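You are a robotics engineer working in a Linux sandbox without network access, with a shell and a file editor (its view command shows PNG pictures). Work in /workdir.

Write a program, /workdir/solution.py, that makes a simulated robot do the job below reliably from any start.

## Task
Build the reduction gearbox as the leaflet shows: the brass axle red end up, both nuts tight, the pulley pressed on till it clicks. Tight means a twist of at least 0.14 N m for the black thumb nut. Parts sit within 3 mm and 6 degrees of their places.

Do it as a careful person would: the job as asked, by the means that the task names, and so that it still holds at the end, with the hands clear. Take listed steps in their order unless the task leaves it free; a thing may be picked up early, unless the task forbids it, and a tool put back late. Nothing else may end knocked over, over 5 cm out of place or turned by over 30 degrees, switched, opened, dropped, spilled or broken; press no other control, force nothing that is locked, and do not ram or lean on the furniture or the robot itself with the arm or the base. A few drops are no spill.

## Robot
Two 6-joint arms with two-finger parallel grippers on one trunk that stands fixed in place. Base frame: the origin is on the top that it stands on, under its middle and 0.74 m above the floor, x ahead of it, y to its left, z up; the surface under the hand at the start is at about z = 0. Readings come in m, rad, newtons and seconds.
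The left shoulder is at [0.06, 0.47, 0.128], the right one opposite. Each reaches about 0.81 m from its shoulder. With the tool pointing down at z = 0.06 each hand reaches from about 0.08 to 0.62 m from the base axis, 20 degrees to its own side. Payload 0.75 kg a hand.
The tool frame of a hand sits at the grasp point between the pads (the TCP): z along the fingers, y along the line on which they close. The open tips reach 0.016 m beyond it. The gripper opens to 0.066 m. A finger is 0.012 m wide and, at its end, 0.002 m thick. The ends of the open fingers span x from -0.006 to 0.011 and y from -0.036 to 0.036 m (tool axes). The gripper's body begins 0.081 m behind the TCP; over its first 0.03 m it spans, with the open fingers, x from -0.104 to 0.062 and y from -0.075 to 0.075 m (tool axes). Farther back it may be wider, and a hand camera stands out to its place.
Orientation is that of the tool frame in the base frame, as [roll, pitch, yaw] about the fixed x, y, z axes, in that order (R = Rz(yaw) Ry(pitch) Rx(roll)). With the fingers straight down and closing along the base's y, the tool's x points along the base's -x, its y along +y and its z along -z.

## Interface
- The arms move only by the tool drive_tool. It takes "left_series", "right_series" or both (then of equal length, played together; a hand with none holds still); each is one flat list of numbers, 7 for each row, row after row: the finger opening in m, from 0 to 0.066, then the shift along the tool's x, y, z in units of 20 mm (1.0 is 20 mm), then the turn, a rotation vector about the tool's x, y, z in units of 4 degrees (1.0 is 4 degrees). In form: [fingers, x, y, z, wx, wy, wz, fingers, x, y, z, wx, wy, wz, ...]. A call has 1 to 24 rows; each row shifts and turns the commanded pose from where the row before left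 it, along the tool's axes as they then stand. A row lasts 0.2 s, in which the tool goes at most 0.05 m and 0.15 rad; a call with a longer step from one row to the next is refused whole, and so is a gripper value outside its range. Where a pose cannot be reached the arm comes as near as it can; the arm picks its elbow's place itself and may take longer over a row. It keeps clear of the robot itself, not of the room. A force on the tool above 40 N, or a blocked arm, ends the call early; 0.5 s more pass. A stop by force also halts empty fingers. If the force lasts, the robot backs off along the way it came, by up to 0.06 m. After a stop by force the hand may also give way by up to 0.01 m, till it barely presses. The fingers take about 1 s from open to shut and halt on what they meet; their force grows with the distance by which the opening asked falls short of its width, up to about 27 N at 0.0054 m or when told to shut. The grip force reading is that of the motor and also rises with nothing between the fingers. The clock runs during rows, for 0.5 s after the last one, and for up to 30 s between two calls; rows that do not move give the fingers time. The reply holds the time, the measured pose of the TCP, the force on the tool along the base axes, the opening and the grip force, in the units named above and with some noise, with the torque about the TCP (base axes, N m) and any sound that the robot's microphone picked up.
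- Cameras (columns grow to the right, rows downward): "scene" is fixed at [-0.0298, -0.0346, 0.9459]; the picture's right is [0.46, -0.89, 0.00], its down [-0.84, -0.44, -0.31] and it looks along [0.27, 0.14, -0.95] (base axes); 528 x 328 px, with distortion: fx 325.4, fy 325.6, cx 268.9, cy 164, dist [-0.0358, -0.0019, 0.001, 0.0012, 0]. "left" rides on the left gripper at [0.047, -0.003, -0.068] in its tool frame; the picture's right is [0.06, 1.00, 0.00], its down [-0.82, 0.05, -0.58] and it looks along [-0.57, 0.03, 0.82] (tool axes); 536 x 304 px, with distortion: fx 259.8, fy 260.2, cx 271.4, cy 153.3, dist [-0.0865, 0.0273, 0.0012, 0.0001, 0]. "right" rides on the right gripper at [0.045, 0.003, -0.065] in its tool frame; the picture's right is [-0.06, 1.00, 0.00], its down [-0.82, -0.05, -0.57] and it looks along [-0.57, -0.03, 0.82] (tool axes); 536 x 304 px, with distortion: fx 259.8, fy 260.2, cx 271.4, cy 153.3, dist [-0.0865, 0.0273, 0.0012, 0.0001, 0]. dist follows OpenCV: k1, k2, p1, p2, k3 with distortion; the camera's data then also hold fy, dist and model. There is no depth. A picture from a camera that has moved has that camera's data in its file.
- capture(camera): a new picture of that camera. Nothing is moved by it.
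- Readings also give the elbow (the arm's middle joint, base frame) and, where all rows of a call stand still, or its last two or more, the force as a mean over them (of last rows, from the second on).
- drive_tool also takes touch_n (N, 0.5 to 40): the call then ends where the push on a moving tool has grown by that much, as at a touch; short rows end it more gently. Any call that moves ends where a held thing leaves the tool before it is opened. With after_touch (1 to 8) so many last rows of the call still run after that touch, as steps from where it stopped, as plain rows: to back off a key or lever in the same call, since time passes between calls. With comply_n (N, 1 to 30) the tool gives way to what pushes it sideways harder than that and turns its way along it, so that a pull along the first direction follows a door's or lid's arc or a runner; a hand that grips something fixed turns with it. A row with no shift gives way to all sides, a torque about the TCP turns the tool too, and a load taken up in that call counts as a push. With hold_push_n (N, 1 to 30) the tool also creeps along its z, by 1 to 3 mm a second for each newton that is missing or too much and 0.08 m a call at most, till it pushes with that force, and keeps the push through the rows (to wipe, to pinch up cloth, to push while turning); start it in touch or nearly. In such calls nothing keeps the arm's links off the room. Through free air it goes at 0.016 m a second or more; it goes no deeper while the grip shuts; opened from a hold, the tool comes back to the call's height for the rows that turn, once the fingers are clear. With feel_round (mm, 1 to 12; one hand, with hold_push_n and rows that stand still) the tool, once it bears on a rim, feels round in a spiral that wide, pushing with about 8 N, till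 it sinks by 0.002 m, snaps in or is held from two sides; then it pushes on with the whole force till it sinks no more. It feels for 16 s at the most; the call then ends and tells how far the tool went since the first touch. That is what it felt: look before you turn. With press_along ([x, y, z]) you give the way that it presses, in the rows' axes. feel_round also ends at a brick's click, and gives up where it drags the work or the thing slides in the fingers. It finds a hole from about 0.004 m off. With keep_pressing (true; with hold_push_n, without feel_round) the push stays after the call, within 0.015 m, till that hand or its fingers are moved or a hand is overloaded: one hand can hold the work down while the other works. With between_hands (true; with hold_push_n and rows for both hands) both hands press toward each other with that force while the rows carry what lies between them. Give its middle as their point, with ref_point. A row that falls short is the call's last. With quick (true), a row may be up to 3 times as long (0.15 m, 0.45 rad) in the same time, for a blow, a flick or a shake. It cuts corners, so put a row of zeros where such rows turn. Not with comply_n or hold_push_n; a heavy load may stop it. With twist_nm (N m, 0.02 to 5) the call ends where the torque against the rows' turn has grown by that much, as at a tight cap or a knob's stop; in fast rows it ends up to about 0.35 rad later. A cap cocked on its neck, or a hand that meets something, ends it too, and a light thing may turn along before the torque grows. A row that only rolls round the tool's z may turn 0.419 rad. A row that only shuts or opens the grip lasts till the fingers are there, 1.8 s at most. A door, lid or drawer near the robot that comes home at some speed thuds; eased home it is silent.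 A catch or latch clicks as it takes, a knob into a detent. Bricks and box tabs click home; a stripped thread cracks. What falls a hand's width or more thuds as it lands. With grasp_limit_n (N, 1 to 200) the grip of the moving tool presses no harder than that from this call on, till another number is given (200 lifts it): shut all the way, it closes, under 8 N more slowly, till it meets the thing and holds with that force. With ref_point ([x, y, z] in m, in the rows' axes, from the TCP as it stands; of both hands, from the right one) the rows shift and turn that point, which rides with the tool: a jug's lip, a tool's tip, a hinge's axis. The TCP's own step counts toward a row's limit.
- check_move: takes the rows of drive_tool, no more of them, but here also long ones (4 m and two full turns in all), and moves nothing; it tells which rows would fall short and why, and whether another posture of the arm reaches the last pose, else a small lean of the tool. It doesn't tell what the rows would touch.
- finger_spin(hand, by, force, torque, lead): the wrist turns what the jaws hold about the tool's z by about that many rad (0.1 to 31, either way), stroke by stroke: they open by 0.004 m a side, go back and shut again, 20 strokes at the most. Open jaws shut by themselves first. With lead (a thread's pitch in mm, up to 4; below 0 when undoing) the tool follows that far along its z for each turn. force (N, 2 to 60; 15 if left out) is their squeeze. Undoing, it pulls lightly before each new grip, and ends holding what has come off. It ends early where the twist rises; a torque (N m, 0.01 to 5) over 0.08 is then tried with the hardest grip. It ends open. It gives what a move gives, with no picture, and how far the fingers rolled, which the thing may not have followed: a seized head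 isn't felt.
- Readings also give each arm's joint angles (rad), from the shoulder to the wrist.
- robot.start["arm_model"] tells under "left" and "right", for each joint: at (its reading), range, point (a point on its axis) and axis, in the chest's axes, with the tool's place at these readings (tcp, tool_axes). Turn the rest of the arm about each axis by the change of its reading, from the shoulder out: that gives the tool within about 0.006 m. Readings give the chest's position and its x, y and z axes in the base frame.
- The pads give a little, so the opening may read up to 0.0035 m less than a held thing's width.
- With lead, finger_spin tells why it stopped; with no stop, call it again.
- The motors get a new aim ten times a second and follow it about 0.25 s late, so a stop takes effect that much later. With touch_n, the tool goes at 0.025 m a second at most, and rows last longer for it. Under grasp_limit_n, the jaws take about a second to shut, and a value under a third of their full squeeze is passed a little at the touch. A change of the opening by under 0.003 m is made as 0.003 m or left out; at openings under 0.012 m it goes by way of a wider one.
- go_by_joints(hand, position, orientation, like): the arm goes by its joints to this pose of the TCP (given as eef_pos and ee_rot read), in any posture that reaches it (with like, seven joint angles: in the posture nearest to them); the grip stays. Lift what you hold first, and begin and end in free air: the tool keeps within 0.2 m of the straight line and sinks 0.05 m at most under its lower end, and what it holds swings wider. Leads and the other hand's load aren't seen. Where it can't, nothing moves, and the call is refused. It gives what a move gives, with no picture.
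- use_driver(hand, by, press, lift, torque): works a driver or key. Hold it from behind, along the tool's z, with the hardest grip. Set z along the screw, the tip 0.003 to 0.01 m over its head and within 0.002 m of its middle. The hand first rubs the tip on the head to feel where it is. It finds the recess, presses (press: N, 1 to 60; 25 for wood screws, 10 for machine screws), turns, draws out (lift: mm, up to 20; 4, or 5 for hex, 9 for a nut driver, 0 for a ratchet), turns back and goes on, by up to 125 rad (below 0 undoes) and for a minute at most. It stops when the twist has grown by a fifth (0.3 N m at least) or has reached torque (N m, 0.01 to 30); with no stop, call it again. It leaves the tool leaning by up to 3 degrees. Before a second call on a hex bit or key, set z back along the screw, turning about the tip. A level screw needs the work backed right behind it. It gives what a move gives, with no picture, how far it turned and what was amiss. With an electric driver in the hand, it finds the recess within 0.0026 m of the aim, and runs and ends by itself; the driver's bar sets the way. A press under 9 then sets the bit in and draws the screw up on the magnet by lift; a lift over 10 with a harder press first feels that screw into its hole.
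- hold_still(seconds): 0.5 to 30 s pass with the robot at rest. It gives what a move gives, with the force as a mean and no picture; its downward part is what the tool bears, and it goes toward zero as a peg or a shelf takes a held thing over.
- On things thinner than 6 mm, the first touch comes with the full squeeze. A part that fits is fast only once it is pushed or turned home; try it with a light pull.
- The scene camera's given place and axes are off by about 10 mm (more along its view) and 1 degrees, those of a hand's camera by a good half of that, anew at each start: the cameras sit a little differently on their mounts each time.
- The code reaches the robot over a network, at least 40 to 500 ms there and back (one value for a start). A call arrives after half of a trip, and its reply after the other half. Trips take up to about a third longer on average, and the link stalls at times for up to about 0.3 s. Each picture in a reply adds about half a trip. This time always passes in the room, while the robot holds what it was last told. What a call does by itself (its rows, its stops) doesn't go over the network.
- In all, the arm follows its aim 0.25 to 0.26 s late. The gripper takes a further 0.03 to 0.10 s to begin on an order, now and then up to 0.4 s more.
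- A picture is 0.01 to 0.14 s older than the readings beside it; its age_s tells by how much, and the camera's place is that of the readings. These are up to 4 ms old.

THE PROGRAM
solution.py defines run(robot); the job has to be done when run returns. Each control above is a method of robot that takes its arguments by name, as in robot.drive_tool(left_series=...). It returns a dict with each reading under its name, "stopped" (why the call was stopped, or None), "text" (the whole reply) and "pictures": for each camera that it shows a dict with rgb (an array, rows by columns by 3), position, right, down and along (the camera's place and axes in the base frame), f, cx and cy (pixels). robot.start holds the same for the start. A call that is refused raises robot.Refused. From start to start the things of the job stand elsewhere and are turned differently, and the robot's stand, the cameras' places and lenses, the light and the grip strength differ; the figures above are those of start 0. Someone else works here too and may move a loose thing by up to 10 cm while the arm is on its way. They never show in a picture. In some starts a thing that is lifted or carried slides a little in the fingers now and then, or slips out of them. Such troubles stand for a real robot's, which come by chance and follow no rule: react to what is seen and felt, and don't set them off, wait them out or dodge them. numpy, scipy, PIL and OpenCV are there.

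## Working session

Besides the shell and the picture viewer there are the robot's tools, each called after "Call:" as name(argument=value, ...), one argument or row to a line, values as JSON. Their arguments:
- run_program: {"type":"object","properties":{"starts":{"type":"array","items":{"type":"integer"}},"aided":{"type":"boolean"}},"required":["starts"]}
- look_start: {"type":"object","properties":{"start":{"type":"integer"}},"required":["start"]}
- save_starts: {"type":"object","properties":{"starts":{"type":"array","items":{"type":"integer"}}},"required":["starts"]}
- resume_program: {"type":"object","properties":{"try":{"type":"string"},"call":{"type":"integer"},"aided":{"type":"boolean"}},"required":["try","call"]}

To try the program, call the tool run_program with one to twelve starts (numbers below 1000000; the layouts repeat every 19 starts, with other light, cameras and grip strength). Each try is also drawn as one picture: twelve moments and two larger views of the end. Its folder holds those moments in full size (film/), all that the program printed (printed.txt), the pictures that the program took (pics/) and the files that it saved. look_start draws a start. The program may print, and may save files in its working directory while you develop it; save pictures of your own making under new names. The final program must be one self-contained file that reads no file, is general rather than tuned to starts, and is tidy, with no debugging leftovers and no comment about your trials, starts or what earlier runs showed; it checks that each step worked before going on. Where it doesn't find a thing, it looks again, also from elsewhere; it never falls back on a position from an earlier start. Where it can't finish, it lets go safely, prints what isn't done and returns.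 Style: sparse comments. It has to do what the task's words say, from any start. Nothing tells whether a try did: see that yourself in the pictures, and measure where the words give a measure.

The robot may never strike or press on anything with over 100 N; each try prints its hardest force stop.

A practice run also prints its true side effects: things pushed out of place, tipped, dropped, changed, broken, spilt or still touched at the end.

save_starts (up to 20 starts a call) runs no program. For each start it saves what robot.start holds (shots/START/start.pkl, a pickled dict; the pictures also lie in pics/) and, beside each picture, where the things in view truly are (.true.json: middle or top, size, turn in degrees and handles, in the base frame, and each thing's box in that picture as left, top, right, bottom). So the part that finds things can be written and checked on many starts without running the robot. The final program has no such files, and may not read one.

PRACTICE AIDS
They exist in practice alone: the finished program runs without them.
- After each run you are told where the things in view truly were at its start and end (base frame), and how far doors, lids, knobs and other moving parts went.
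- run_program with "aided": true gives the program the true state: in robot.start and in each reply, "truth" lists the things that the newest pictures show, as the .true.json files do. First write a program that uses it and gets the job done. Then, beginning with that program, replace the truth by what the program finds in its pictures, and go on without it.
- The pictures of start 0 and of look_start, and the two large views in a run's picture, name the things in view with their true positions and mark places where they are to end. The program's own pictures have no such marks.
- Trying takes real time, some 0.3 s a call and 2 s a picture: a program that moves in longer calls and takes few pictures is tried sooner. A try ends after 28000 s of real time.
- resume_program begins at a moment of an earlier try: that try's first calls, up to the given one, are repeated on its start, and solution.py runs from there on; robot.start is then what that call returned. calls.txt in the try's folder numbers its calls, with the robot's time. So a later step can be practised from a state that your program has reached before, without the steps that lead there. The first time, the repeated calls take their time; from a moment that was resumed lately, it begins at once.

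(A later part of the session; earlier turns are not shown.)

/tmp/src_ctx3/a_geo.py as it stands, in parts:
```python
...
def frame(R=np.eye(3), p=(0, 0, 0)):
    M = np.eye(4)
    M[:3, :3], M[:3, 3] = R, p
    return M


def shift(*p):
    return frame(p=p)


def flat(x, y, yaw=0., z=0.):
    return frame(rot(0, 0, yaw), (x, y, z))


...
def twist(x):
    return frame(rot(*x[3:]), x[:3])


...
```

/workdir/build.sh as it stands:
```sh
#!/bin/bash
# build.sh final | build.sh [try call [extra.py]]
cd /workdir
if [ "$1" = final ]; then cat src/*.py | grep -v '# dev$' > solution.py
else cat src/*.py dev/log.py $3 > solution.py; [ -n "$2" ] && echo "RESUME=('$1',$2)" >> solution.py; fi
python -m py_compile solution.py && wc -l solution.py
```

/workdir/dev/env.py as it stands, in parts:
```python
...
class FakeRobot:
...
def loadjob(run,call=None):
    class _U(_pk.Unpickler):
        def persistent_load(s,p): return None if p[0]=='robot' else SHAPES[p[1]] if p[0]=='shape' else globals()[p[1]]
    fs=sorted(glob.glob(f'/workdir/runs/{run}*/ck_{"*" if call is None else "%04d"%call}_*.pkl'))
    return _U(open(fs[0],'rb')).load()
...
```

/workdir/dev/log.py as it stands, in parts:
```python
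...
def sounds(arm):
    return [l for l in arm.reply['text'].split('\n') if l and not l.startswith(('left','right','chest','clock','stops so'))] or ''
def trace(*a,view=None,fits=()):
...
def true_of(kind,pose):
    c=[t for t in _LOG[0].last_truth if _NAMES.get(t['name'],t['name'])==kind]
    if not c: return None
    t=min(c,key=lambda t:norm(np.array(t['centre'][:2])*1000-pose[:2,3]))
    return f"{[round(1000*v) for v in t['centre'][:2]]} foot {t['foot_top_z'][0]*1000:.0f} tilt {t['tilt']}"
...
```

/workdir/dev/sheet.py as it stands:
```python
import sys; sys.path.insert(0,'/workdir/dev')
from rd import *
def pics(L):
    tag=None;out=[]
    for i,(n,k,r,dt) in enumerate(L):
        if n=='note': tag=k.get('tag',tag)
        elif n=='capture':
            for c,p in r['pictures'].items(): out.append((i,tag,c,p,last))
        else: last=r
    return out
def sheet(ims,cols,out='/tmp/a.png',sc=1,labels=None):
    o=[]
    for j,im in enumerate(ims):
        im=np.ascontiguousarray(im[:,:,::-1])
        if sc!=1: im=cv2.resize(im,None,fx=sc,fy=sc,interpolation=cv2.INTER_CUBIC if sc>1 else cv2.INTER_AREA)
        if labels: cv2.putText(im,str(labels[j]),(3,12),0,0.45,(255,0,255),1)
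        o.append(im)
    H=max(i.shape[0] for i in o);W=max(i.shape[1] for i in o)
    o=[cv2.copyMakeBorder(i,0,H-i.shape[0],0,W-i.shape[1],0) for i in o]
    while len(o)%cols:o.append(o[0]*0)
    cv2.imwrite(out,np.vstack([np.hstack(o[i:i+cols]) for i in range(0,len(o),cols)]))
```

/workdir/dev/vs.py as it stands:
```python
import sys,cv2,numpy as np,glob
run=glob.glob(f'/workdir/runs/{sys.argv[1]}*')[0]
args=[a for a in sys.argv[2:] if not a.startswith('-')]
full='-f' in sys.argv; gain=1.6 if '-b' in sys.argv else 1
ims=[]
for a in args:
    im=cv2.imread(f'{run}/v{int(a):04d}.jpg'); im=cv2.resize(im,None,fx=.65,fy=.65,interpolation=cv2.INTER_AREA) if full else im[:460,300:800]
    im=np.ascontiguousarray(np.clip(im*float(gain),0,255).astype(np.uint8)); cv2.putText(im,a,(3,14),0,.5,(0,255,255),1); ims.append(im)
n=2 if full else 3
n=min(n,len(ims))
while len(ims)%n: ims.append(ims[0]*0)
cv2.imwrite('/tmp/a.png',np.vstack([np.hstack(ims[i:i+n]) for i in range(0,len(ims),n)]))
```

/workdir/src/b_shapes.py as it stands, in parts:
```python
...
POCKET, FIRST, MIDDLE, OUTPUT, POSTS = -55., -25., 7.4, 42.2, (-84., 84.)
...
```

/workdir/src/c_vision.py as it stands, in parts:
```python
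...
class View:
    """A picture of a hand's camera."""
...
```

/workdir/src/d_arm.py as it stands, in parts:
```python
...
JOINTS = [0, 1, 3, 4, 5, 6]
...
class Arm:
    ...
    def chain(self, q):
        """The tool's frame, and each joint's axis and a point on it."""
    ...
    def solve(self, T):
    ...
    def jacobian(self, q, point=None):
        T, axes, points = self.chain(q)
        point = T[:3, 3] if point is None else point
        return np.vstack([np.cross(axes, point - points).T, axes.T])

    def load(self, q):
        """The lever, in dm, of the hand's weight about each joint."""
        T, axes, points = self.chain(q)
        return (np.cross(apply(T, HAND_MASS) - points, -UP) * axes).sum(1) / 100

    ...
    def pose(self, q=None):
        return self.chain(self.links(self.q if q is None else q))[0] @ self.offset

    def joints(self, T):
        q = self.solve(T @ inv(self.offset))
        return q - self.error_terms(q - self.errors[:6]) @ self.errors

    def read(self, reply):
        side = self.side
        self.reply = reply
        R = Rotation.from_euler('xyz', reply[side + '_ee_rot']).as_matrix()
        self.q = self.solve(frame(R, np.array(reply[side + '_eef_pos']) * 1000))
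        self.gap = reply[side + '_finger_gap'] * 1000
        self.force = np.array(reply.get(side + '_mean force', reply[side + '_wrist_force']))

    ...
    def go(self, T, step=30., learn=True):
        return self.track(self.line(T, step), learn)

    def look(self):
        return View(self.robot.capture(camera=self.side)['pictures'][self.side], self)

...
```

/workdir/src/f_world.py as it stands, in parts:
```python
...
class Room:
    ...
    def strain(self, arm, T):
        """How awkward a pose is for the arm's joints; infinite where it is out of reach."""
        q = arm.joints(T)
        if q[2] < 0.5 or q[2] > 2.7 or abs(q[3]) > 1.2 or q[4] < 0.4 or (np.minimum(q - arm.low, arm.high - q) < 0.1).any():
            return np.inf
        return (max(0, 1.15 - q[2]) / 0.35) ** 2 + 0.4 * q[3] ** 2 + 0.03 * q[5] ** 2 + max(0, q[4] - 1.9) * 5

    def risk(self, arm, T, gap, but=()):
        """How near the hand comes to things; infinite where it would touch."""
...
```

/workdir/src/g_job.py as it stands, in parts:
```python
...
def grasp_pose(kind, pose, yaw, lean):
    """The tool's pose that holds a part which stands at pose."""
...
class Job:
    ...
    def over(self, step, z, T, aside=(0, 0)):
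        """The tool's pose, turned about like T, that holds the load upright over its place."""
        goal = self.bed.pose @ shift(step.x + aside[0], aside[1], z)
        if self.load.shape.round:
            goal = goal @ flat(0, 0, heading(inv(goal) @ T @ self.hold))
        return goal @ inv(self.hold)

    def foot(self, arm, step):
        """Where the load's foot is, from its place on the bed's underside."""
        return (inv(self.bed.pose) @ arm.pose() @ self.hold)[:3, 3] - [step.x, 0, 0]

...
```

View /workdir/runs/019_start6/film.png

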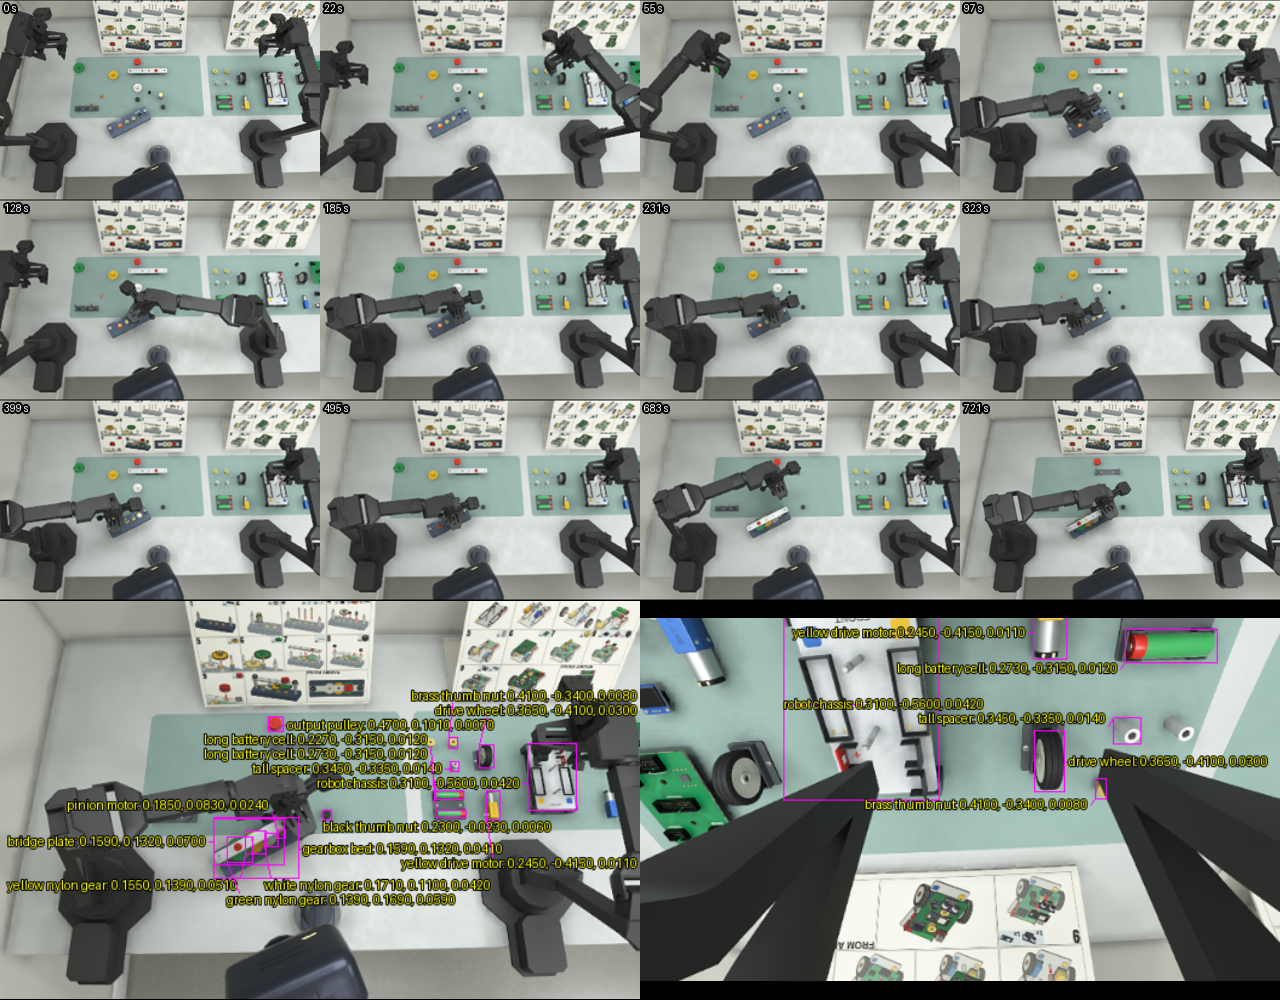

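```bash
cd /workdir && grep -v -E "settled|sees|shut" runs/019*/printed.txt | cut -c1-150 | sed -e 's/  */ /g' | sed -n 191,215p; cat > /tmp/t.py <<'E'
exec(open('/workdir/dev/env.py').read())
L=load('019_start6/');job=loadjob('018_start6',132);a=job.arms[1]
T=a.chain(a.aim)[0];q=a.q.copy()
np.set_printoptions(precision=1,formatter={'float':lambda v:'%5.1f'%v})
for i,(n,k,r,dt) in enumerate(L[1:],133):
    if n!='drive_tool': continue
    q0=a.q.copy();a.read(r);s=np.array(k['left_series']).reshape(-1,7);aims=[a.solve(T)]
    for row in s: T=T@twist(np.r_[row[1:4]*20,row[4:]*radians(4)]);aims.append(a.solve(T))
    if 133<=i<=143 or 172<=i<=182 or 211<=i<=221 or 249<=i<=260:
        J=[1,2,4]
        print(i,len(s),'prev aim',(aims[0]-q0)[J]*1000,'lead',(aims[-2]-q0)[J]*1000,'off',(aims[-1]-q0)[J]*1000,'moved',(a.q-q0)[J]*1000,'lead-q',(aims[-2]-a.q)[J]*1000)
print(a.jacobian(a.q)[:3,[1,2,4]],a.load(a.q),a.band)
E
python /tmp/t.py
```

```text
[441] held 23.60 0.82 0.55 moved [-0.4 0.1 0.1] up [ 7.6 -0.2] est [157. 134.3 92.6] true [160, 134] foot 91 tilt 0
[441] bed 0.92 0.05 [ 0.2 0.1 0. 0. -0. 0. ] at [156.8 132.7 0.9] true [160, 133] foot 0 tilt 0
[442] hover [0. 0.] [ 0.9 -0.7 1.6]
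[443] hover [0. 0.] [ 1. -0.6 1.9]
[444] hover [0. 0.] [-0.7 -0.2 4. ]
[445] down 0.00 [-0.3 0.2 -0.6] [ 0.4 0.4 -1.3] 
[446] down -2.50 [-1.5 0.3 -1.2] [ 0.1 -0.5 -0.9] 
[447] down -5.00 [-1.4 0.2 -6. ] [ 0.4 -0.2 -1.5] 
[448] lower 10.34 [-0.3 -0.2 12.7] [ 0.2 1.5 -1. ] 
[449] lower 5.34 [ 0.1 -0. 4.1] [ 0.1 1.5 -0.4] 
[450] lower 0.34 [-0.1 -0. 1.1] [0. 2.8 0.4] 
[451] lower -2.00 [-0.1 -0. 1.1] [-0.8 2.1 4.7] 
[452] held 23.60 0.74 0.55 moved [-0.2 0.1 -0.4] up [ 7.4 -0.2] est [156.8 132.2 69.1] true [160, 132] foot 67 tilt 0
[456] bed 0.79 0.15 [-0.2 -0.1 -0.5 0.1 0.1 -0. ] at [157. 132.7 0.4] true [160, 133] foot 0 tilt 0
[456] truth [160, 132] foot 67 tilt 0
[456] === plan Step(kind='thumb nut', x=-84.0, seat=72.7, mouth=81) 1.22 left [-1.1 0.4 1.7 0. 1. 0. ] [-1.3 0.3 1.6 0. 1.2 -0.2]
[470] held 20.50 0.79 0.65 moved [ 0.2 0. -0.1] up [ 0.4 -0.1] est [266.6 94.6 32.2] true [270, 95] foot 31 tilt 0
[473] held 20.50 0.84 0.65 moved [ 0.3 0. -0.2] up [ 0.1 -0. ] est [195. 56.7 124.9] true [198, 57] foot 124 tilt 1
[473] bed 0.62 0.08 [-0.3 0.1 0.1 -0.4 -0.1 0.1] at [157.1 132.4 0.1] true [160, 133] foot 0 tilt 0
[475] held 20.50 0.87 0.65 moved [ 0.3 0. -0.3] up [-0.3 -0. ] est [195.6 55.1 96.2] true [198, 55] foot 95 tilt 0
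[475] bed 0.62 0.06 [ 0.3 0.2 1. -0.3 0. 0.1] at [156.7 132.5 1.1] true [160, 133] foot 0 tilt 0
[477] held 20.30 0.75 0.65 moved [ 0.3 0.1 -0.3] up [-0. 0.] est [194.1 54.5 87.9] true [197, 54] foot 87 tilt 1
[477] bed 0.77 0.04 [ 0.4 -0.2 0.1 -0.1 -0.1 0. ] at [156.7 133. 1.2] true [160, 133] foot 0 tilt 0
[478] hover [0. 0.] [ 0.7 -0.5 2.5]
[479] hover [0. 0.] [1.4 0.5 2.2]
133 3 prev aim [-13.6  -6.9  -2.3] lead [ -2.8   8.6 -18.2] off [-11.3  -1.1 -13.1] moved [  1.1   9.3 -10.3] lead-q [ -3.9  -0.7  -7.8]
134 3 prev aim [-12.3 -10.4  -2.8] lead [ -1.7 -21.6  -3.0] off [-10.7 -12.5  -3.0] moved [  2.3  -3.9   1.5] lead-q [ -3.9 -17.6  -4.6]
135 3 prev aim [-13.0  -8.5  -4.6] lead [  1.2   5.4 -19.0] off [ -8.0  -3.7 -14.0] moved [  4.8   1.2 -11.0] lead-q [ -3.6   4.2  -8.0]
136 3 prev aim [-12.8  -4.9  -2.9] lead [  0.2   8.3 -15.8] off [ -9.1  -0.8 -10.7] moved [ -0.6   1.2  -4.6] lead-q [  0.7   7.1 -11.2]
138 3 prev aim [ -8.5  -2.0  -6.2] lead [-13.2 -24.1  24.2] off [-13.2 -15.0  19.1] moved [ -0.5 -11.4  22.7] lead-q [-12.7 -12.8   1.6]
139 3 prev aim [-12.7  -3.7  -3.5] lead [-12.7   7.1  -4.0] off [-12.7  -1.3  -4.0] moved [  1.1   0.6   1.3] lead-q [-13.8   6.5  -5.3]
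140 3 prev aim [-13.8  -1.9  -5.3] lead [-13.8   9.1 -10.3] off [-13.8   0.1  -5.3] moved [  0.0   6.3  -7.3] lead-q [-13.9   2.8  -3.0]
141 3 prev aim [-13.9  -6.2   2.0] lead [ -0.2   6.4  -9.1] off [ -9.5  -2.3  -4.9] moved [  6.8   1.9  -1.6] lead-q [ -7.0   4.5  -7.4]
142 3 prev aim [-16.3  -4.2  -3.2] lead [-12.5   8.5 -15.2] off [-12.5  -0.1 -11.0] moved [  0.6   4.0  -4.7] lead-q [-13.1   4.5 -10.5]
143 3 prev aim [-13.1  -4.1  -6.3] lead [ -0.1   8.5 -18.3] off [ -9.3  -0.1 -14.1] moved [  6.5   3.2  -8.6] lead-q [ -6.5   5.3  -9.7]
172 3 prev aim [-19.7  -2.9  -0.5] lead [-43.0  27.2 -35.7] off [-32.6  19.6 -34.1] moved [-12.1  20.5 -32.3] lead-q [-30.9   6.7  -3.4]
173 3 prev aim [-20.5  -1.0  -1.8] lead [-32.2   8.4  -2.2] off [-21.5   0.4  -2.2] moved [ -5.3   4.4   0.9] lead-q [-26.8   4.0  -3.1]
174 3 prev aim [-16.1  -4.0  -3.1] lead [ -4.3 -12.6  -4.8] off [-14.4  -4.9  -3.1] moved [  2.3  -0.1  -0.3] lead-q [ -6.7 -12.6  -4.5]
175 3 prev aim [-16.8  -4.8  -2.8] lead [ -1.1   7.4 -15.2] off [-11.4  -0.6 -13.3] moved [  5.6   0.3  -9.8] lead-q [ -6.7   7.1  -5.4]
176 3 prev aim [-17.0  -0.8  -3.5] lead [ -2.6  11.3 -13.6] off [-12.9   3.3 -11.7] moved [ -1.4   2.6  -6.2] lead-q [ -1.2   8.6  -7.4]
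178 3 prev aim [-11.5   0.7  -5.4] lead [-37.2   8.6   4.6] off [-26.9   0.6   2.7] moved [ -6.9   2.6   4.2] lead-q [-30.3   6.0   0.4]
179 3 prev aim [-20.0  -2.0  -1.5] lead [-32.2   7.2  -1.2] off [-21.4  -1.1  -1.2] moved [ -3.1   1.5  -0.3] lead-q [-29.0   5.7  -0.8]
180 3 prev aim [-18.3  -2.5  -0.8] lead [ -2.5  11.1 -12.7] off [-13.2   2.8 -10.7] moved [  4.6   7.3  -7.9] lead-q [ -7.1   3.8  -4.9]
181 3 prev aim [-17.8  -4.5  -2.9] lead [ -3.0   8.0 -13.1] off [-13.7  -0.3 -11.1] moved [  1.9   1.0  -4.8] lead-q [ -4.9   7.0  -8.4]
182 3 prev aim [-15.5  -1.3  -6.3] lead [ -0.7  11.0 -16.6] off [-11.3   2.8 -14.6] moved [  5.0   6.5  -9.5] lead-q [ -5.6   4.6  -7.1]
211 3 prev aim [-12.4  -7.8  -1.3] lead [ -0.5   8.1 -15.1] off [ -9.0  -2.3 -11.7] moved [  4.1   6.1  -7.1] lead-q [ -4.7   2.0  -8.0]
212 3 prev aim [-13.1  -8.4  -4.6] lead [-13.0  -8.7 -10.0] off [-13.0  -8.7  -6.1] moved [  0.3  -0.4  -3.0] lead-q [-13.3  -8.4  -7.0]
213 3 prev aim [-13.3  -8.4  -3.2] lead [  0.4   7.3 -17.6] off [ -8.1  -3.0 -13.7] moved [  5.3   3.0 -13.3] lead-q [ -4.9   4.3  -4.3]
214 3 prev aim [-13.4  -6.0  -0.4] lead [ -0.5   8.7 -13.1] off [ -9.0  -1.6  -9.2] moved [  0.3  -0.3  -7.1] lead-q [ -0.8   8.9  -5.9]
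216 4 prev aim [ -9.3  -1.3  -2.0] lead [-33.6   7.3  10.7] off [-25.1  -3.1   6.8] moved [-11.7   6.9   7.8] lead-q [-22.0   0.4   2.9]
217 3 prev aim [-13.5 -10.0  -0.9] lead [-13.6 -21.0   4.3] off [-13.6 -10.9   0.1] moved [  0.8  -6.3   2.4] lead-q [-14.4 -14.7   1.9]
218 3 prev aim [-14.4  -4.6  -2.3] lead [-22.9   7.0  -2.5] off [-14.4  -2.4  -2.5] moved [  0.3  -0.4   0.1] lead-q [-23.2   7.4  -2.6]
219 4 prev aim [-14.7  -2.0  -2.6] lead [ -1.5  15.9 -17.3] off [-10.2   5.8 -13.1] moved [  6.2  10.2  -9.4] lead-q [ -7.7   5.7  -7.9]
220 3 prev aim [-16.4  -4.4  -3.7] lead [ -3.2  10.1 -16.7] off [-12.0  -0.0 -12.5] moved [  5.4   2.1  -9.5] lead-q [ -8.6   8.0  -7.1]
221 3 prev aim [-17.4  -2.1  -3.0] lead [ -4.1  12.3 -16.0] off [-12.9   2.3 -11.8] moved [  3.0   6.8  -9.8] lead-q [ -7.2   5.5  -6.2]
249 3 prev aim [-12.8  -4.0  -4.8] lead [ -1.9  10.6 -14.6] off [ -9.8   0.5 -10.4] moved [  3.4   7.3  -4.8] lead-q [ -5.4   3.3  -9.8]
250 3 prev aim [-13.3  -6.8  -5.6] lead [-13.7 -17.4  -6.0] off [-13.7  -7.6  -6.0] moved [ -0.5  -7.3  -1.2] lead-q [-13.2 -10.1  -4.8]
251 3 prev aim [-13.2  -0.3  -4.8] lead [-13.2  11.6  -4.8] off [-13.2   2.6  -4.8] moved [  0.5   6.6  -0.1] lead-q [-13.7   5.0  -4.6]
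252 3 prev aim [-13.7  -4.0  -4.6] lead [ -1.7  10.6 -19.3] off [ -9.5   1.8 -15.0] moved [  3.1   9.7 -16.6] lead-q [ -4.9   0.9  -2.7]
253 3 prev aim [-12.6  -7.9   1.6] lead [ -1.3  -2.8 -11.3] off [ -9.0  -2.8  -7.1] moved [  2.8  -0.8  -8.0] lead-q [ -4.1  -1.9  -3.3]
254 3 prev aim [-11.8  -1.9   1.0] lead [ -0.4  11.9 -12.0] off [ -8.2   3.1  -7.7] moved [  6.4   9.5  -7.9] lead-q [ -6.8   2.5  -4.1]
255 4 prev aim [-14.6  -6.3   0.2] lead [  2.9  14.7 -26.1] off [ -4.9   6.0 -21.8] moved [  7.8  12.9 -20.6] lead-q [ -4.9   1.9  -5.5]
256 4 prev aim [-12.7  -6.9  -1.2] lead [  3.0  11.4 -22.9] off [ -4.8   2.7 -18.6] moved [  5.3  12.5 -15.9] lead-q [ -2.3  -1.1  -7.0]
257 4 prev aim [-10.1  -9.8  -2.7] lead [  5.9   8.2 -24.4] off [ -1.9  -0.5 -20.1] moved [  8.1   7.2 -19.3] lead-q [ -2.2   0.9  -5.1]
258 4 prev aim [-10.0  -7.7  -0.8] lead [  6.3   9.9 -22.6] off [ -1.5   1.3 -18.3] moved [ 14.2   6.4 -16.6] lead-q [ -7.9   3.5  -5.9]
259 3 prev aim [-15.7  -5.1  -1.7] lead [  0.9  12.3 -23.5] off [ -6.9   3.7 -19.2] moved [  3.3   9.6 -16.9] lead-q [ -2.4   2.7  -6.5]
260 4 prev aim [-10.2  -5.8  -2.3] lead [  6.6  11.2 -24.1] off [ -1.1   2.7 -19.8] moved [ 12.9   6.1 -15.1] lead-q [ -6.3   5.1  -9.0]
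[[ -9.4 -90.7 -60.3]
 [ 28.9 280.5 190.4]
 [-436.8 -283.0   1.5]] [  0.0   4.5   2.9  -0.0   0.1   0.0] [  0.9   0.7   1.1   1.2   1.7   1.5]
```

```bash
cd /workdir && cat > /tmp/t.py <<'E'
exec(open('/workdir/dev/env.py').read())
L=load('019_start6/');job=loadjob('018_start6',132);a=job.arms[1]
D=[];P=[]
for i,(n,k,r,dt) in enumerate(L[1:],133):
    if n=='drive_tool':
        a.read(r);qj=np.array(r['left_joint angles'])[JOINTS]*a.signs
        D.append(qj-a.q);P.append(a.chain(qj)[0][:3,3]-np.array(r['left_eef_pos'])*1000);last=qj
    elif n=='capture':
        v=View(r['pictures']['left'],a)
        if i%20<3: print(i,(v.q-last)*1000,(v.q-a.q)*1000)
D=np.array(D)*1000;P=np.array(P)
print('qj-qik mean',D.mean(0),'sd',D.std(0));print('pos',P.mean(0),P.std(0))
print(L[5][2]['text'])
E
python /tmp/t.py
```

```text
160 [-3.09  0.8  -0.53  1.17 -1.36 -4.8 ] [-2.95  1.29 -2.31  2.01  1.8  -4.87]
202 [-1.56  0.62 -0.61  1.06  0.19 -5.29] [-2.57  1.75 -2.37  1.76  2.31 -4.57]
241 [-1.73  2.05 -4.62  1.53  1.2  -4.2 ] [-2.81  2.09 -4.19  1.88  1.42 -3.55]
281 [-2.37  1.66 -0.47  0.58  0.61 -4.48] [-2.32  0.74 -1.3   1.76  2.25 -3.48]
322 [-0.49  3.72 -5.26  0.5   0.58 -3.22] [-1.04  3.34 -4.44  1.76  1.34 -1.81]
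360 [-3.44  3.26 -4.67  1.91  1.56 -3.18] [-2.06  3.02 -4.05  1.82  1.07 -3.35]
362 [-1.1   3.1  -3.14  2.33  1.46 -2.7 ] [-0.49  3.02 -4.3   0.14  2.36 -1.65]
380 [-2.74  2.81 -2.93  2.59  0.59 -4.35] [-2.48  3.06 -3.68  1.86  0.71 -3.42]
382 [-3.73 -0.83  0.35  0.78 -1.33 -5.51] [-4.03 -0.46  0.36  2.46 -1.44 -5.82]
401 [-2.33  2.68 -2.67  4.86 -0.28 -3.74] [-1.5   2.7  -3.05  4.43  1.6  -3.16]
421 [-3.07 -4.27  9.38  1.08 -5.27 -3.38] [-2.78 -6.01 10.22  2.55 -5.62 -2.  ]
441 [-0.98  2.24 -3.1   1.79  1.7  -2.89] [-1.56  2.24 -2.78  1.73  1.62 -2.04]
461 [-2.4   1.72 -1.82  2.55  0.54 -4.79] [-2.13  1.67 -3.56  2.54  2.81 -3.61]
qj-qik mean [ 0.31  0.04 -0.14  0.03  0.75  1.14] sd [0.75 0.81 0.92 0.88 1.1  1.12]
pos [0.07 0.15 0.03] [0.25 0.25 0.29]
taken
```

```bash
cd /workdir && python - <<'E'
p='src/d_arm.py';s=open(p).read()
s=s.replace('''        R = Rotation.from_euler('xyz', reply[side + '_ee_rot']).as_matrix()
        self.q = self.solve(frame(R, np.array(reply[side + '_eef_pos']) * 1000))
''','''        q = np.array(reply[side + '_joint angles'])[JOINTS] * self.signs
        J, miss = self.jacobian(q)[:3], np.array(reply[side + '_eef_pos']) * 1000 - self.chain(q)[0][:3, 3]
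        self.q = q + J.T @ np.linalg.solve(J @ J.T + np.eye(3) * 150 ** 2, miss)
''')
open(p,'w').write(s)
E
cat > /tmp/x.py <<'E'
def main(job):
    k=job.ck;arm,step,T=k['arm'],k['step'],k['T']
    f=job.foot(arm,step)
    arm.go(job.over(step,f[2]-1,T,f[:2]),4,learn=False)
    trace('start',job.foot(arm,step),arm.force,arm.q)
    for i in range(7):
        r=job.robot.finger_spin(hand=arm.side,by=3.14 if i==0 else 6.28,force=15,torque=0.2,lead=1.)
        arm.read(r)
        trace('spin',r['clock'],job.foot(arm,step),arm.force,np.degrees(arm.q),arm.gap,r['stopped'],sounds(arm))
        v=arm.look()
        trace('true',[t for t in job.robot.last_truth if 'black' in t['name'] and t['centre'][2]>.05],true_of('bed',job.bed.pose),view=v)
        if i==0: print(r['text'])
E
./build.sh 019_start6 503 /tmp/x.py
```

```text
1377 solution.py
```

Call:
resume_program(
  try="019_start6",
  call=503,
  aided=true,
)

```text
start 6: the program ran to its end; ended at 958 s after 15 calls; force stops 0; side effects: none; picture: runs/020_start6/film.png
truly, at the start (base frame, m): gearbox bed middle [0.16, 0.133, 0.041], turned 117.0 degrees; pinion motor middle [0.283, -0.013, 0.018], turned -123.0 degrees; long collar middle [0.305, 0.04, 0.009], turned -62.0 degrees; white nylon gear middle [0.331, 0.097, 0.008], turned 73.0 degrees; yellow nylon gear middle [0.401, 0.218, 0.008], turned 174.0 degrees; green nylon gear middle [0.444, 0.393, 0.007], turned -30.0 degrees; bridge plate middle [0.415, 0.05, 0.015], turned -90.0 degrees; black thumb nut middle [0.27, 0.097, 0.006], turned 92.0 degrees; black thumb nut middle [0.23, -0.023, 0.006], turned 108.0 degrees; output pulley middle [0.47, 0.101, 0.007], turned 11.0 degrees; drive wheel middle [0.365, -0.41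, 0.03], turned 90.0 degrees; robot chassis middle [0.31, -0.56, 0.042], turned -90.0 degrees; brass thumb nut middle [0.41, -0.34, 0.008], turned -90.0 degrees; tall spacer middle [0.345, -0.335, 0.014], turned -90.0 degrees; yellow drive motor middle [0.245, -0.415, 0.011], turned -90.0 degrees; brass thumb nut middle [0.41, -0.284, 0.008], turned -90.0 degrees
truly, at the end (base frame, m): gearbox bed middle [0.159, 0.132, 0.041], turned 118.0 degrees; pinion motor middle [0.185, 0.084, 0.024], turned -77.0 degrees; white nylon gear middle [0.171, 0.11, 0.042], turned 43.0 degrees; yellow nylon gear middle [0.155, 0.139, 0.051], turned 115.0 degrees; green nylon gear middle [0.139, 0.169, 0.059], turned -15.0 degrees; bridge plate middle [0.159, 0.132, 0.07], turned 118.0 degrees; black thumb nut middle [0.199, 0.058, 0.079], turned 68.0 degrees; black thumb nut middle [0.23, -0.023, 0.006], turned 108.0 degrees; output pulley middle [0.47, 0.101, 0.007], turned 11.0 degrees; robot chassis middle [0.31, -0.56, 0.042], turned -90.0 degrees; yellow drive motor middle [0.245, -0.415, 0.011], turned -90.0 degrees; drive wheel middle [0.365, -0.41, 0.03], turned 90.0 degrees; tall spacer middle [0.345, -0.335, 0.014], turned -90.0 degrees; long battery cell middle [0.273, -0.315, 0.012], turned -90.0 degrees; long battery cell middle [0.227, -0.315, 0.012], turned -90.0 degrees; brass thumb nut middle [0.41, -0.34, 0.008], turned -90.0 degrees
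t_ee_rot: [-3.1, 0.019, 3.102]
right_wrist_force: [0.0, 0.1, 0.8]
right_mean force: [-0.03, -0.15, 0.05]
right_moment: [0.02, -0.01, -0.02]
right_finger_gap: 0.0659
right_grip_force: 0.2
right_joint angles: [0.009, -0.494, 0.0, 2.072, -0.042, 1.548, 0.049]
right_elbow: [-0.0301, -0.471, 0.42]
chest position: [0.0001, 0.0001, 0.128]
chest axes: [[1.0, 0.0, 0.0], [0.0, 1.0, 0.0], [0.0, 0.0, 1.0]]
fingers rolled: 3.142
strokes: 3
[507] spin 782.80 [ 2.  -4.9 73.4] [ 0.2 -0.4 -1.3] [-71.4  18.6  91.1   0.3  70.4  79.5] 65.90 None ['fingers rolled: 6.283', 'strokes: 3']
[508] true [{'name': 'black thumb nut', 'centre': [0.199, 0.058, 0.084], 'size': [0.022, 0.022, 0.012], 'yaw': -108.0, 'tilt': 0, 'foot_top_z': [0.078, 0.09]}] [159, 132] foot 0 tilt 0
[509] spin 811.90 [ 0.3 -3.3 73.7] [ 0.4 -0.4  0.4] [-71.7  18.7  90.9   0.5  70.2  78. ] 33.10 None ['fingers rolled: 6.283', 'strokes: 3']
[510] true [{'name': 'black thumb nut', 'centre': [0.199, 0.058, 0.083], 'size': [0.022, 0.022, 0.012], 'yaw': -111.0, 'tilt': 0, 'foot_top_z': [0.077, 0.089]}] [159, 132] foot 0 tilt 0
[511] spin 839.30 [-1.6 -1.9 72.1] [ 0.5 -0.9  0.7] [-71.9  18.8  91.    0.7  69.4  76.1] 33.10 None ['fingers rolled: 6.283', 'strokes: 3']
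[512] true [{'name': 'black thumb nut', 'centre': [0.199, 0.058, 0.082], 'size': [0.022, 0.022, 0.012], 'yaw': -111.0, 'tilt': 0, 'foot_top_z': [0.076, 0.088]}] [159, 132] foot 0 tilt 0
[513] spin 890.70 [ 0.9  1.9 76. ] [ 0.6 -1.1  0.5] [-72.5  18.3  91.    0.8  70.   78.3] 65.90 None ['fingers rolled: 6.283', 'strokes: 3']
[514] true [{'name': 'black thumb nut', 'centre': [0.199, 0.058, 0.081], 'size': [0.022, 0.022, 0.012], 'yaw': -115.0, 'tilt': 0, 'foot_top_z': [0.075, 0.087]}] [159, 132] foot 0 tilt 0
[515] spin 931.40 [-1.5  0.1 72.6] [ 0.7 -2.   0. ] [-72.1  18.5  91.5   0.9  68.9 -11.6] 54.00 None ['fingers rolled: 6.283', 'strokes: 3']
[516] true [{'name': 'black thumb nut', 'centre': [0.199, 0.058, 0.08], 'size': [0.022, 0.022, 0.012], 'yaw': -116.0, 'tilt': 0, 'foot_top_z': [0.074, 0.086]}] [159, 132] foot 0 tilt 0
[517] spin 958.10 [ 0.  -1.7 72.4] [ 0.5 -1.2  0.6] [-71.7  17.7  92.7   0.3  67.7   1. ] 33.80 the twist at the wrist rose to the torque asked for ['fingers rolled: 3.351', 'strokes: 4', 'stopped: the twist at the wrist rose to the torque asked for']
[518] true [{'name': 'black thumb nut', 'centre': [0.199, 0.058, 0.079], 'size': [0.022, 0.022, 0.012], 'yaw': 68.0, 'tilt': 0, 'foot_top_z': [0.073, 0.085]}] [159, 132] foot 0 tilt 0
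```

```bash
cd /workdir; head -22 runs/020*/printed.txt | cut -c1-260; cat runs/020*/calls.txt | tail -18 | cut -c1-200; python - <<'E'
exec(open('/workdir/dev/env.py').read())
L=load('020_start6/')
for e in L[1:]:
    if e[0]!='capture': print(e[0],'%.0f s real'%e[3],e[2]['clock'],e[2]['left_moment'],e[2]['left_grip_force'],{k:v for k,v in e[2].items() if not k.startswith(('left','right','chest','text','truth','pictures','clock'))})
E
python dev/vs.py 020 506 510 514 518 -f -b
```

```text
[504] start [-0.3 -1.4 78.4] [-0.3  1.4 -1. ] [-1.3  0.3  1.6  0.   1.3 -0.2]
[505] spin 738.50 [ 2.  -1.1 73.4] [ 0.3 -1.8 -0.5] [-71.9  18.8  90.8   0.5  70.8 -10.8] 33.80 None ['fingers rolled: 3.142', 'strokes: 3']
[506] true [{'name': 'black thumb nut', 'centre': [0.199, 0.058, 0.085], 'size': [0.022, 0.022, 0.012], 'yaw': -109.0, 'tilt': 0, 'foot_top_z': [0.079, 0.091]}] [159, 132] foot 0 tilt 0
clock: 738.5
left_eef_pos: [0.197, 0.0576, 0.0925]
left_ee_rot: [3.133, -0.004, 2.073]
left_wrist_force: [0.2, -0.9, -0.5]
left_mean force: [0.3, -1.81, -0.49]
left_moment: [0.06, 0.0, -0.01]
left_finger_gap: 0.0338
left_grip_force: 0.1
left_joint angles: [1.255, 0.328, 0.0, 1.585, -0.009, 1.236, 0.188]
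left_elbow: [0.1081, 0.3251, 0.3931]
right_eef_pos: [0.2734, -0.4765, 0.2192]
right_ee_rot: [-3.1, 0.019, 3.102]
right_wrist_force: [0.0, 0.1, 0.8]
right_mean force: [-0.03, -0.15, 0.05]
right_moment: [0.02, -0.01, -0.02]
right_finger_gap: 0.0659
right_grip_force: 0.2
right_joint angles: [0.009, -0.494, 0.0, 2.072, -0.042, 1.548, 0.049]
right_elbow: [-0.0301, -0.471, 0.42]
501 718.9 s drive_tool
502 720.4 s drive_tool
503 720.6 s capture
504 722.0 s drive_tool
505 738.5 s finger_spin
506 738.7 s capture
507 782.8 s finger_spin
508 783.0 s capture
509 811.9 s finger_spin
510 812.0 s capture
511 839.3 s finger_spin
512 839.5 s capture
513 890.7 s finger_spin
514 891.0 s capture
515 931.4 s finger_spin
516 931.6 s capture
517 958.1 s finger_spin
518 958.3 s capture
drive_tool 4 s real 722.0 [0.0, -0.11, 0.05] 24.6 {'stopped': None}
finger_spin 27 s real 738.5 [0.06, 0.0, -0.01] 0.1 {'stopped': None, 'fingers rolled': 3.142, 'strokes': 3}
finger_spin 55 s real 782.8 [-0.04, 0.03, -0.01] 0.2 {'stopped': None, 'fingers rolled': 6.283, 'strokes': 3}
finger_spin 51 s real 811.9 [0.04, 0.0, 0.01] 0.1 {'stopped': None, 'fingers rolled': 6.283, 'strokes': 3}
finger_spin 67 s real 839.3 [0.0, 0.01, 0.01] 0.0 {'stopped': None, 'fingers rolled': 6.283, 'strokes': 3}
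finger_spin 78 s real 890.7 [-0.03, 0.01, 0.03] 0.1 {'stopped': None, 'fingers rolled': 6.283, 'strokes': 3}
finger_spin 86 s real 931.4 [-0.03, 0.02, 0.0] 0.0 {'stopped': None, 'fingers rolled': 6.283, 'strokes': 3}
finger_spin 74 s real 958.1 [0.03, -0.01, -0.03] 0.0 {'stopped': 'the twist at the wrist rose to the torque asked for', 'fingers rolled': 3.351, 'strokes': 4}
```

View /tmp/a.png

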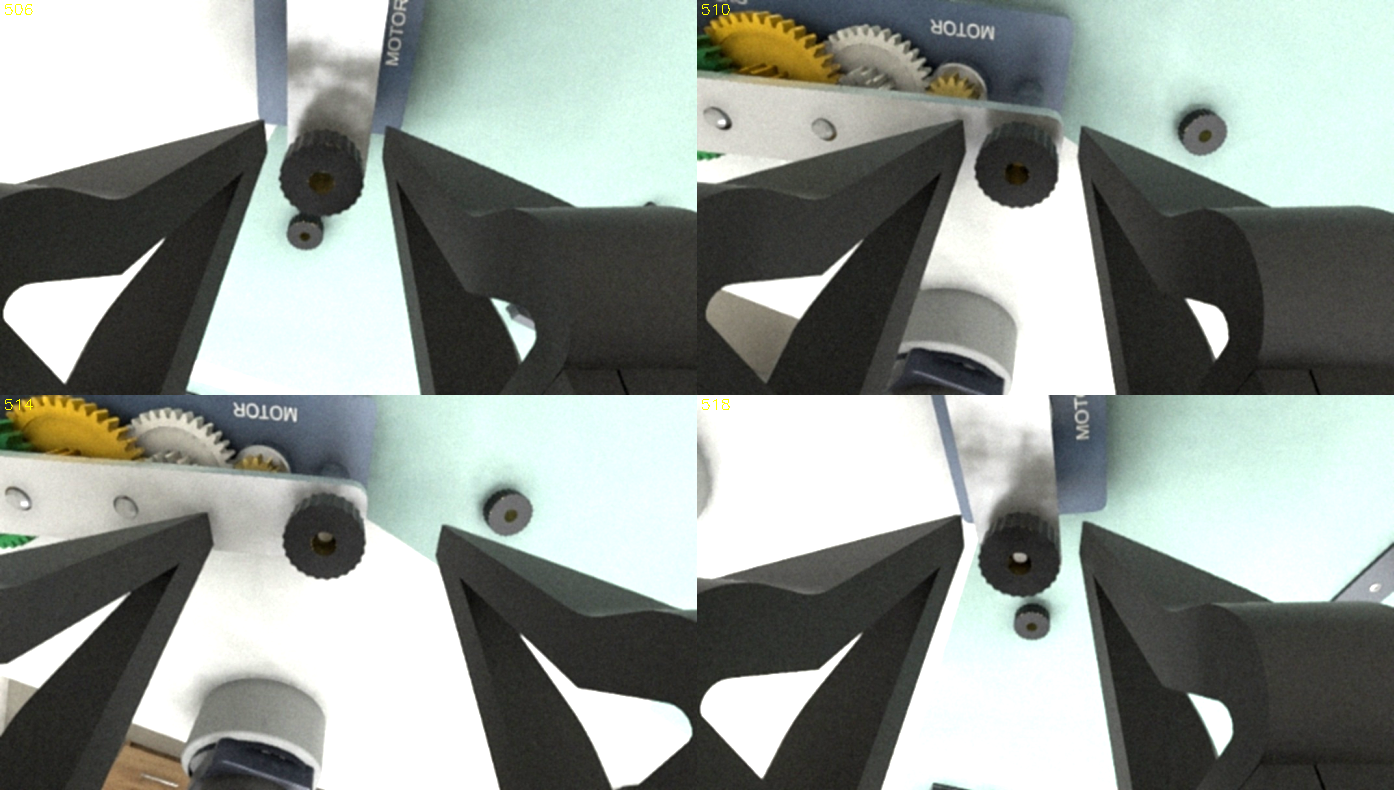

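```bash
cd /workdir && ls -la --time-style=full-iso runs/009*/log.pkl runs/008*/log.pkl runs/009*/film.png | awk '{print $7,$9}'; python - <<'E'
exec(open('/workdir/dev/env.py').read())
for r in ['009_start1/','009_start12/','009_start17/','009_start4/','009_start6/','009_start8/','018_start6/','019_start6/']:
    L=load(r);print(r,len(L),'real %.0f'%sum(e[3] for e in L),'robot',[e[2]['clock'] for e in L if 'clock' in e[2]][-1], 'capture %.0f'%sum(e[3] for e in L if e[0]=='capture'))
print(L[0][2]['arm_model']['left']['range'])
E
```

```text
09:55:29.424934222 runs/008_start0/log.pkl
09:55:30.732934277 runs/008_start2/log.pkl
00:00:00.000000000 runs/009_start1/film.png
09:57:08.688938409 runs/009_start1/log.pkl
00:00:00.000000000 runs/009_start12/film.png
09:57:07.106915546 runs/009_start12/log.pkl
00:00:00.000000000 runs/009_start17/film.png
09:57:06.438446827 runs/009_start17/log.pkl
00:00:00.000000000 runs/009_start4/film.png
09:57:23.686358774 runs/009_start4/log.pkl
00:00:00.000000000 runs/009_start6/film.png
09:57:08.722650931 runs/009_start6/log.pkl
00:00:00.000000000 runs/009_start8/film.png
09:57:27.008939182 runs/009_start8/log.pkl
009_start1/ 73 real 51 robot 65.7 capture 17
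009_start12/ 73 real 51 robot 62.5 capture 16
009_start17/ 73 real 49 robot 60.1 capture 16
009_start4/ 73 real 48 robot 60.0 capture 15
009_start6/ 73 real 53 robot 65.5 capture 17
009_start8/ 73 real 53 robot 69.5 capture 16
018_start6/ 151 real 173 robot 247.0 capture 29
019_start6/ 372 real 569 robot 720.4 capture 65
[[-3.05433, 3.05433], [-1.81514, 1.22173], [0.0, 0.0], [0.03491, 3.10669], [-3.05433, 3.05433], [-1.8326, 2.19911], [-3.05433, 3.05433]]
```

```bash
cd /workdir && cat > /tmp/t.py <<'E'
exec(open('/workdir/dev/env.py').read())
import pickle
lay={0:(193,-76,-177),1:(311,-11,-91),2:(281,-11,-83),3:(175,11,17),4:(275,-46,-96),5:(200,70,-175),6:(160,133,117),7:(295,30,-90),8:(417,343,-120),9:(199,77,-69),10:(256,-61,82),11:(296,124,-52),12:(125,-25,69),13:(313,-4,108),14:(232,30,-80),15:(317,-83,98),16:(271,149,-84),17:(216,38,167),18:(310,0,-98)}
st=pickle.load(open('shots/0/start.pkl','rb'));job=Job(FakeRobot(st))
for n,(x,y,a) in lay.items():
    B=flat(x,y,radians(a));o=[]
    for px in POSTS:
        g=B@shift(px,0,72.7);s=f'stud {g[0,3]:4.0f},{g[1,3]:4.0f} r{hypot(*g[:2,3]):4.0f}'
        for arm in job.arms:
            T=grasp_pose('thumb nut',g,0,0);q=arm.joints(T);ok=[]
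            for r in np.arange(-2.9,2.91,.1):
                q[5]=r;P=arm.pose(q);ok.append(np.isfinite(job.room.risk(arm,P,34)+job.room.strain(arm,P)))
            best=max([len(list(v)) for k,v in itertools.groupby(ok) if k]+[0])
            q[5]=0
            s+=f' {arm.side[0]} {best*.1:.1f} ({job.room.strain(arm,arm.pose(q)):.1f})'
        o.append(s)
    print(n,' | '.join(o))
E
python /tmp/t.py; ls runs/019*/film; python - <<'E'
import cv2,glob,numpy as np
f=sorted(glob.glob('/workdir/runs/019*/film/*'))
ims=[cv2.imread(x) for x in f];print([i.shape for i in ims])
a=cv2.imread('/workdir/shots/3/pics/000_scene.png');b=cv2.imread('/workdir/shots/12/pics/000_scene.png')
cv2.imwrite('/tmp/a.png',np.vstack([cv2.resize(np.clip(x*1.5,0,255).astype(np.uint8),None,fx=2.2,fy=2.2,interpolation=cv2.INTER_CUBIC) for x in (a,b)]))
E
```

```text
0 stud  277, -72 r 286 r 5.9 (0.0) l 0.0 (inf) | stud  109, -80 r 136 r 3.1 (0.0) l 4.3 (0.9)
1 stud  312,  73 r 321 r 0.0 (inf) l 5.9 (0.0) | stud  310, -95 r 324 r 5.9 (0.0) l 0.0 (inf)
2 stud  271,  72 r 280 r 0.0 (inf) l 5.9 (0.0) | stud  291, -94 r 306 r 5.9 (0.0) l 0.0 (inf)
3 stud   95, -14 r  96 r 0.0 (0.0) l 0.0 (0.0) | stud  255,  36 r 258 r 5.9 (0.4) l 5.9 (0.0)
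4 stud  284,  38 r 286 r 5.9 (1.0) l 5.9 (0.0) | stud  266,-130 r 296 r 5.9 (0.0) l 0.0 (inf)
5 stud  284,  77 r 294 r 0.0 (inf) l 5.9 (0.0) | stud  116,  63 r 132 r 4.2 (0.3) l 3.2 (0.0)
6 stud  198,  58 r 206 r 5.9 (0.6) l 5.9 (0.0) | stud  122, 208 r 241 r 0.0 (inf) l 5.9 (0.0)
7 stud  295, 114 r 316 r 0.0 (inf) l 5.9 (0.0) | stud  295, -54 r 300 r 5.9 (0.0) l 5.9 (3.1)
8 stud  459, 416 r 619 r 0.0 (inf) l 5.9 (0.0) | stud  375, 270 r 462 r 0.0 (inf) l 5.9 (0.0)
9 stud  169, 155 r 230 r 0.0 (inf) l 5.9 (0.0) | stud  229,  -1 r 229 r 5.9 (0.0) l 5.9 (0.0)
10 stud  244,-144 r 284 r 5.9 (0.0) l 0.0 (inf) | stud  268,  22 r 269 r 5.9 (0.2) l 5.9 (0.0)
11 stud  244, 190 r 310 r 0.0 (inf) l 5.9 (0.0) | stud  348,  58 r 352 r 0.0 (inf) l 5.9 (0.0)
12 stud   95,-103 r 140 r 2.9 (0.0) l 4.5 (3.2) | stud  155,  53 r 164 r 5.9 (0.2) l 5.9 (0.0)
13 stud  339, -84 r 349 r 5.9 (0.0) l 0.0 (inf) | stud  287,  76 r 297 r 0.0 (inf) l 5.9 (0.0)
14 stud  217, 113 r 245 r 0.0 (inf) l 5.9 (0.0) | stud  247, -53 r 252 r 5.9 (0.0) l 5.9 (1.0)
15 stud  329,-166 r 368 r 5.9 (0.0) l 0.0 (inf) | stud  305,   0 r 305 r 5.9 (0.1) l 5.9 (0.1)
16 stud  262, 233 r 350 r 0.0 (inf) l 5.9 (0.0) | stud  280,  65 r 287 r 0.0 (inf) l 5.9 (0.0)
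17 stud  298,  19 r 298 r 5.9 (0.5) l 5.9 (0.0) | stud  134,  57 r 146 r 4.2 (0.2) l 3.5 (0.0)
18 stud  322,  83 r 332 r 0.0 (inf) l 5.9 (0.0) | stud  298, -83 r 310 r 5.9 (0.0) l 0.0 (inf)
00_0s.png
01_22s.png
02_55s.png
03_97s.png
04_128s.png
05_185s.png
06_231s.png
07_323s.png
08_399s.png
09_495s.png
10_683s.png
11_721s.png
[(400, 640, 3), (400, 640, 3), (400, 640, 3), (400, 640, 3), (400, 640, 3), (400, 640, 3), (400, 640, 3), (400, 640, 3), (400, 640, 3), (400, 640, 3), (400, 640, 3), (400, 640, 3)]
```

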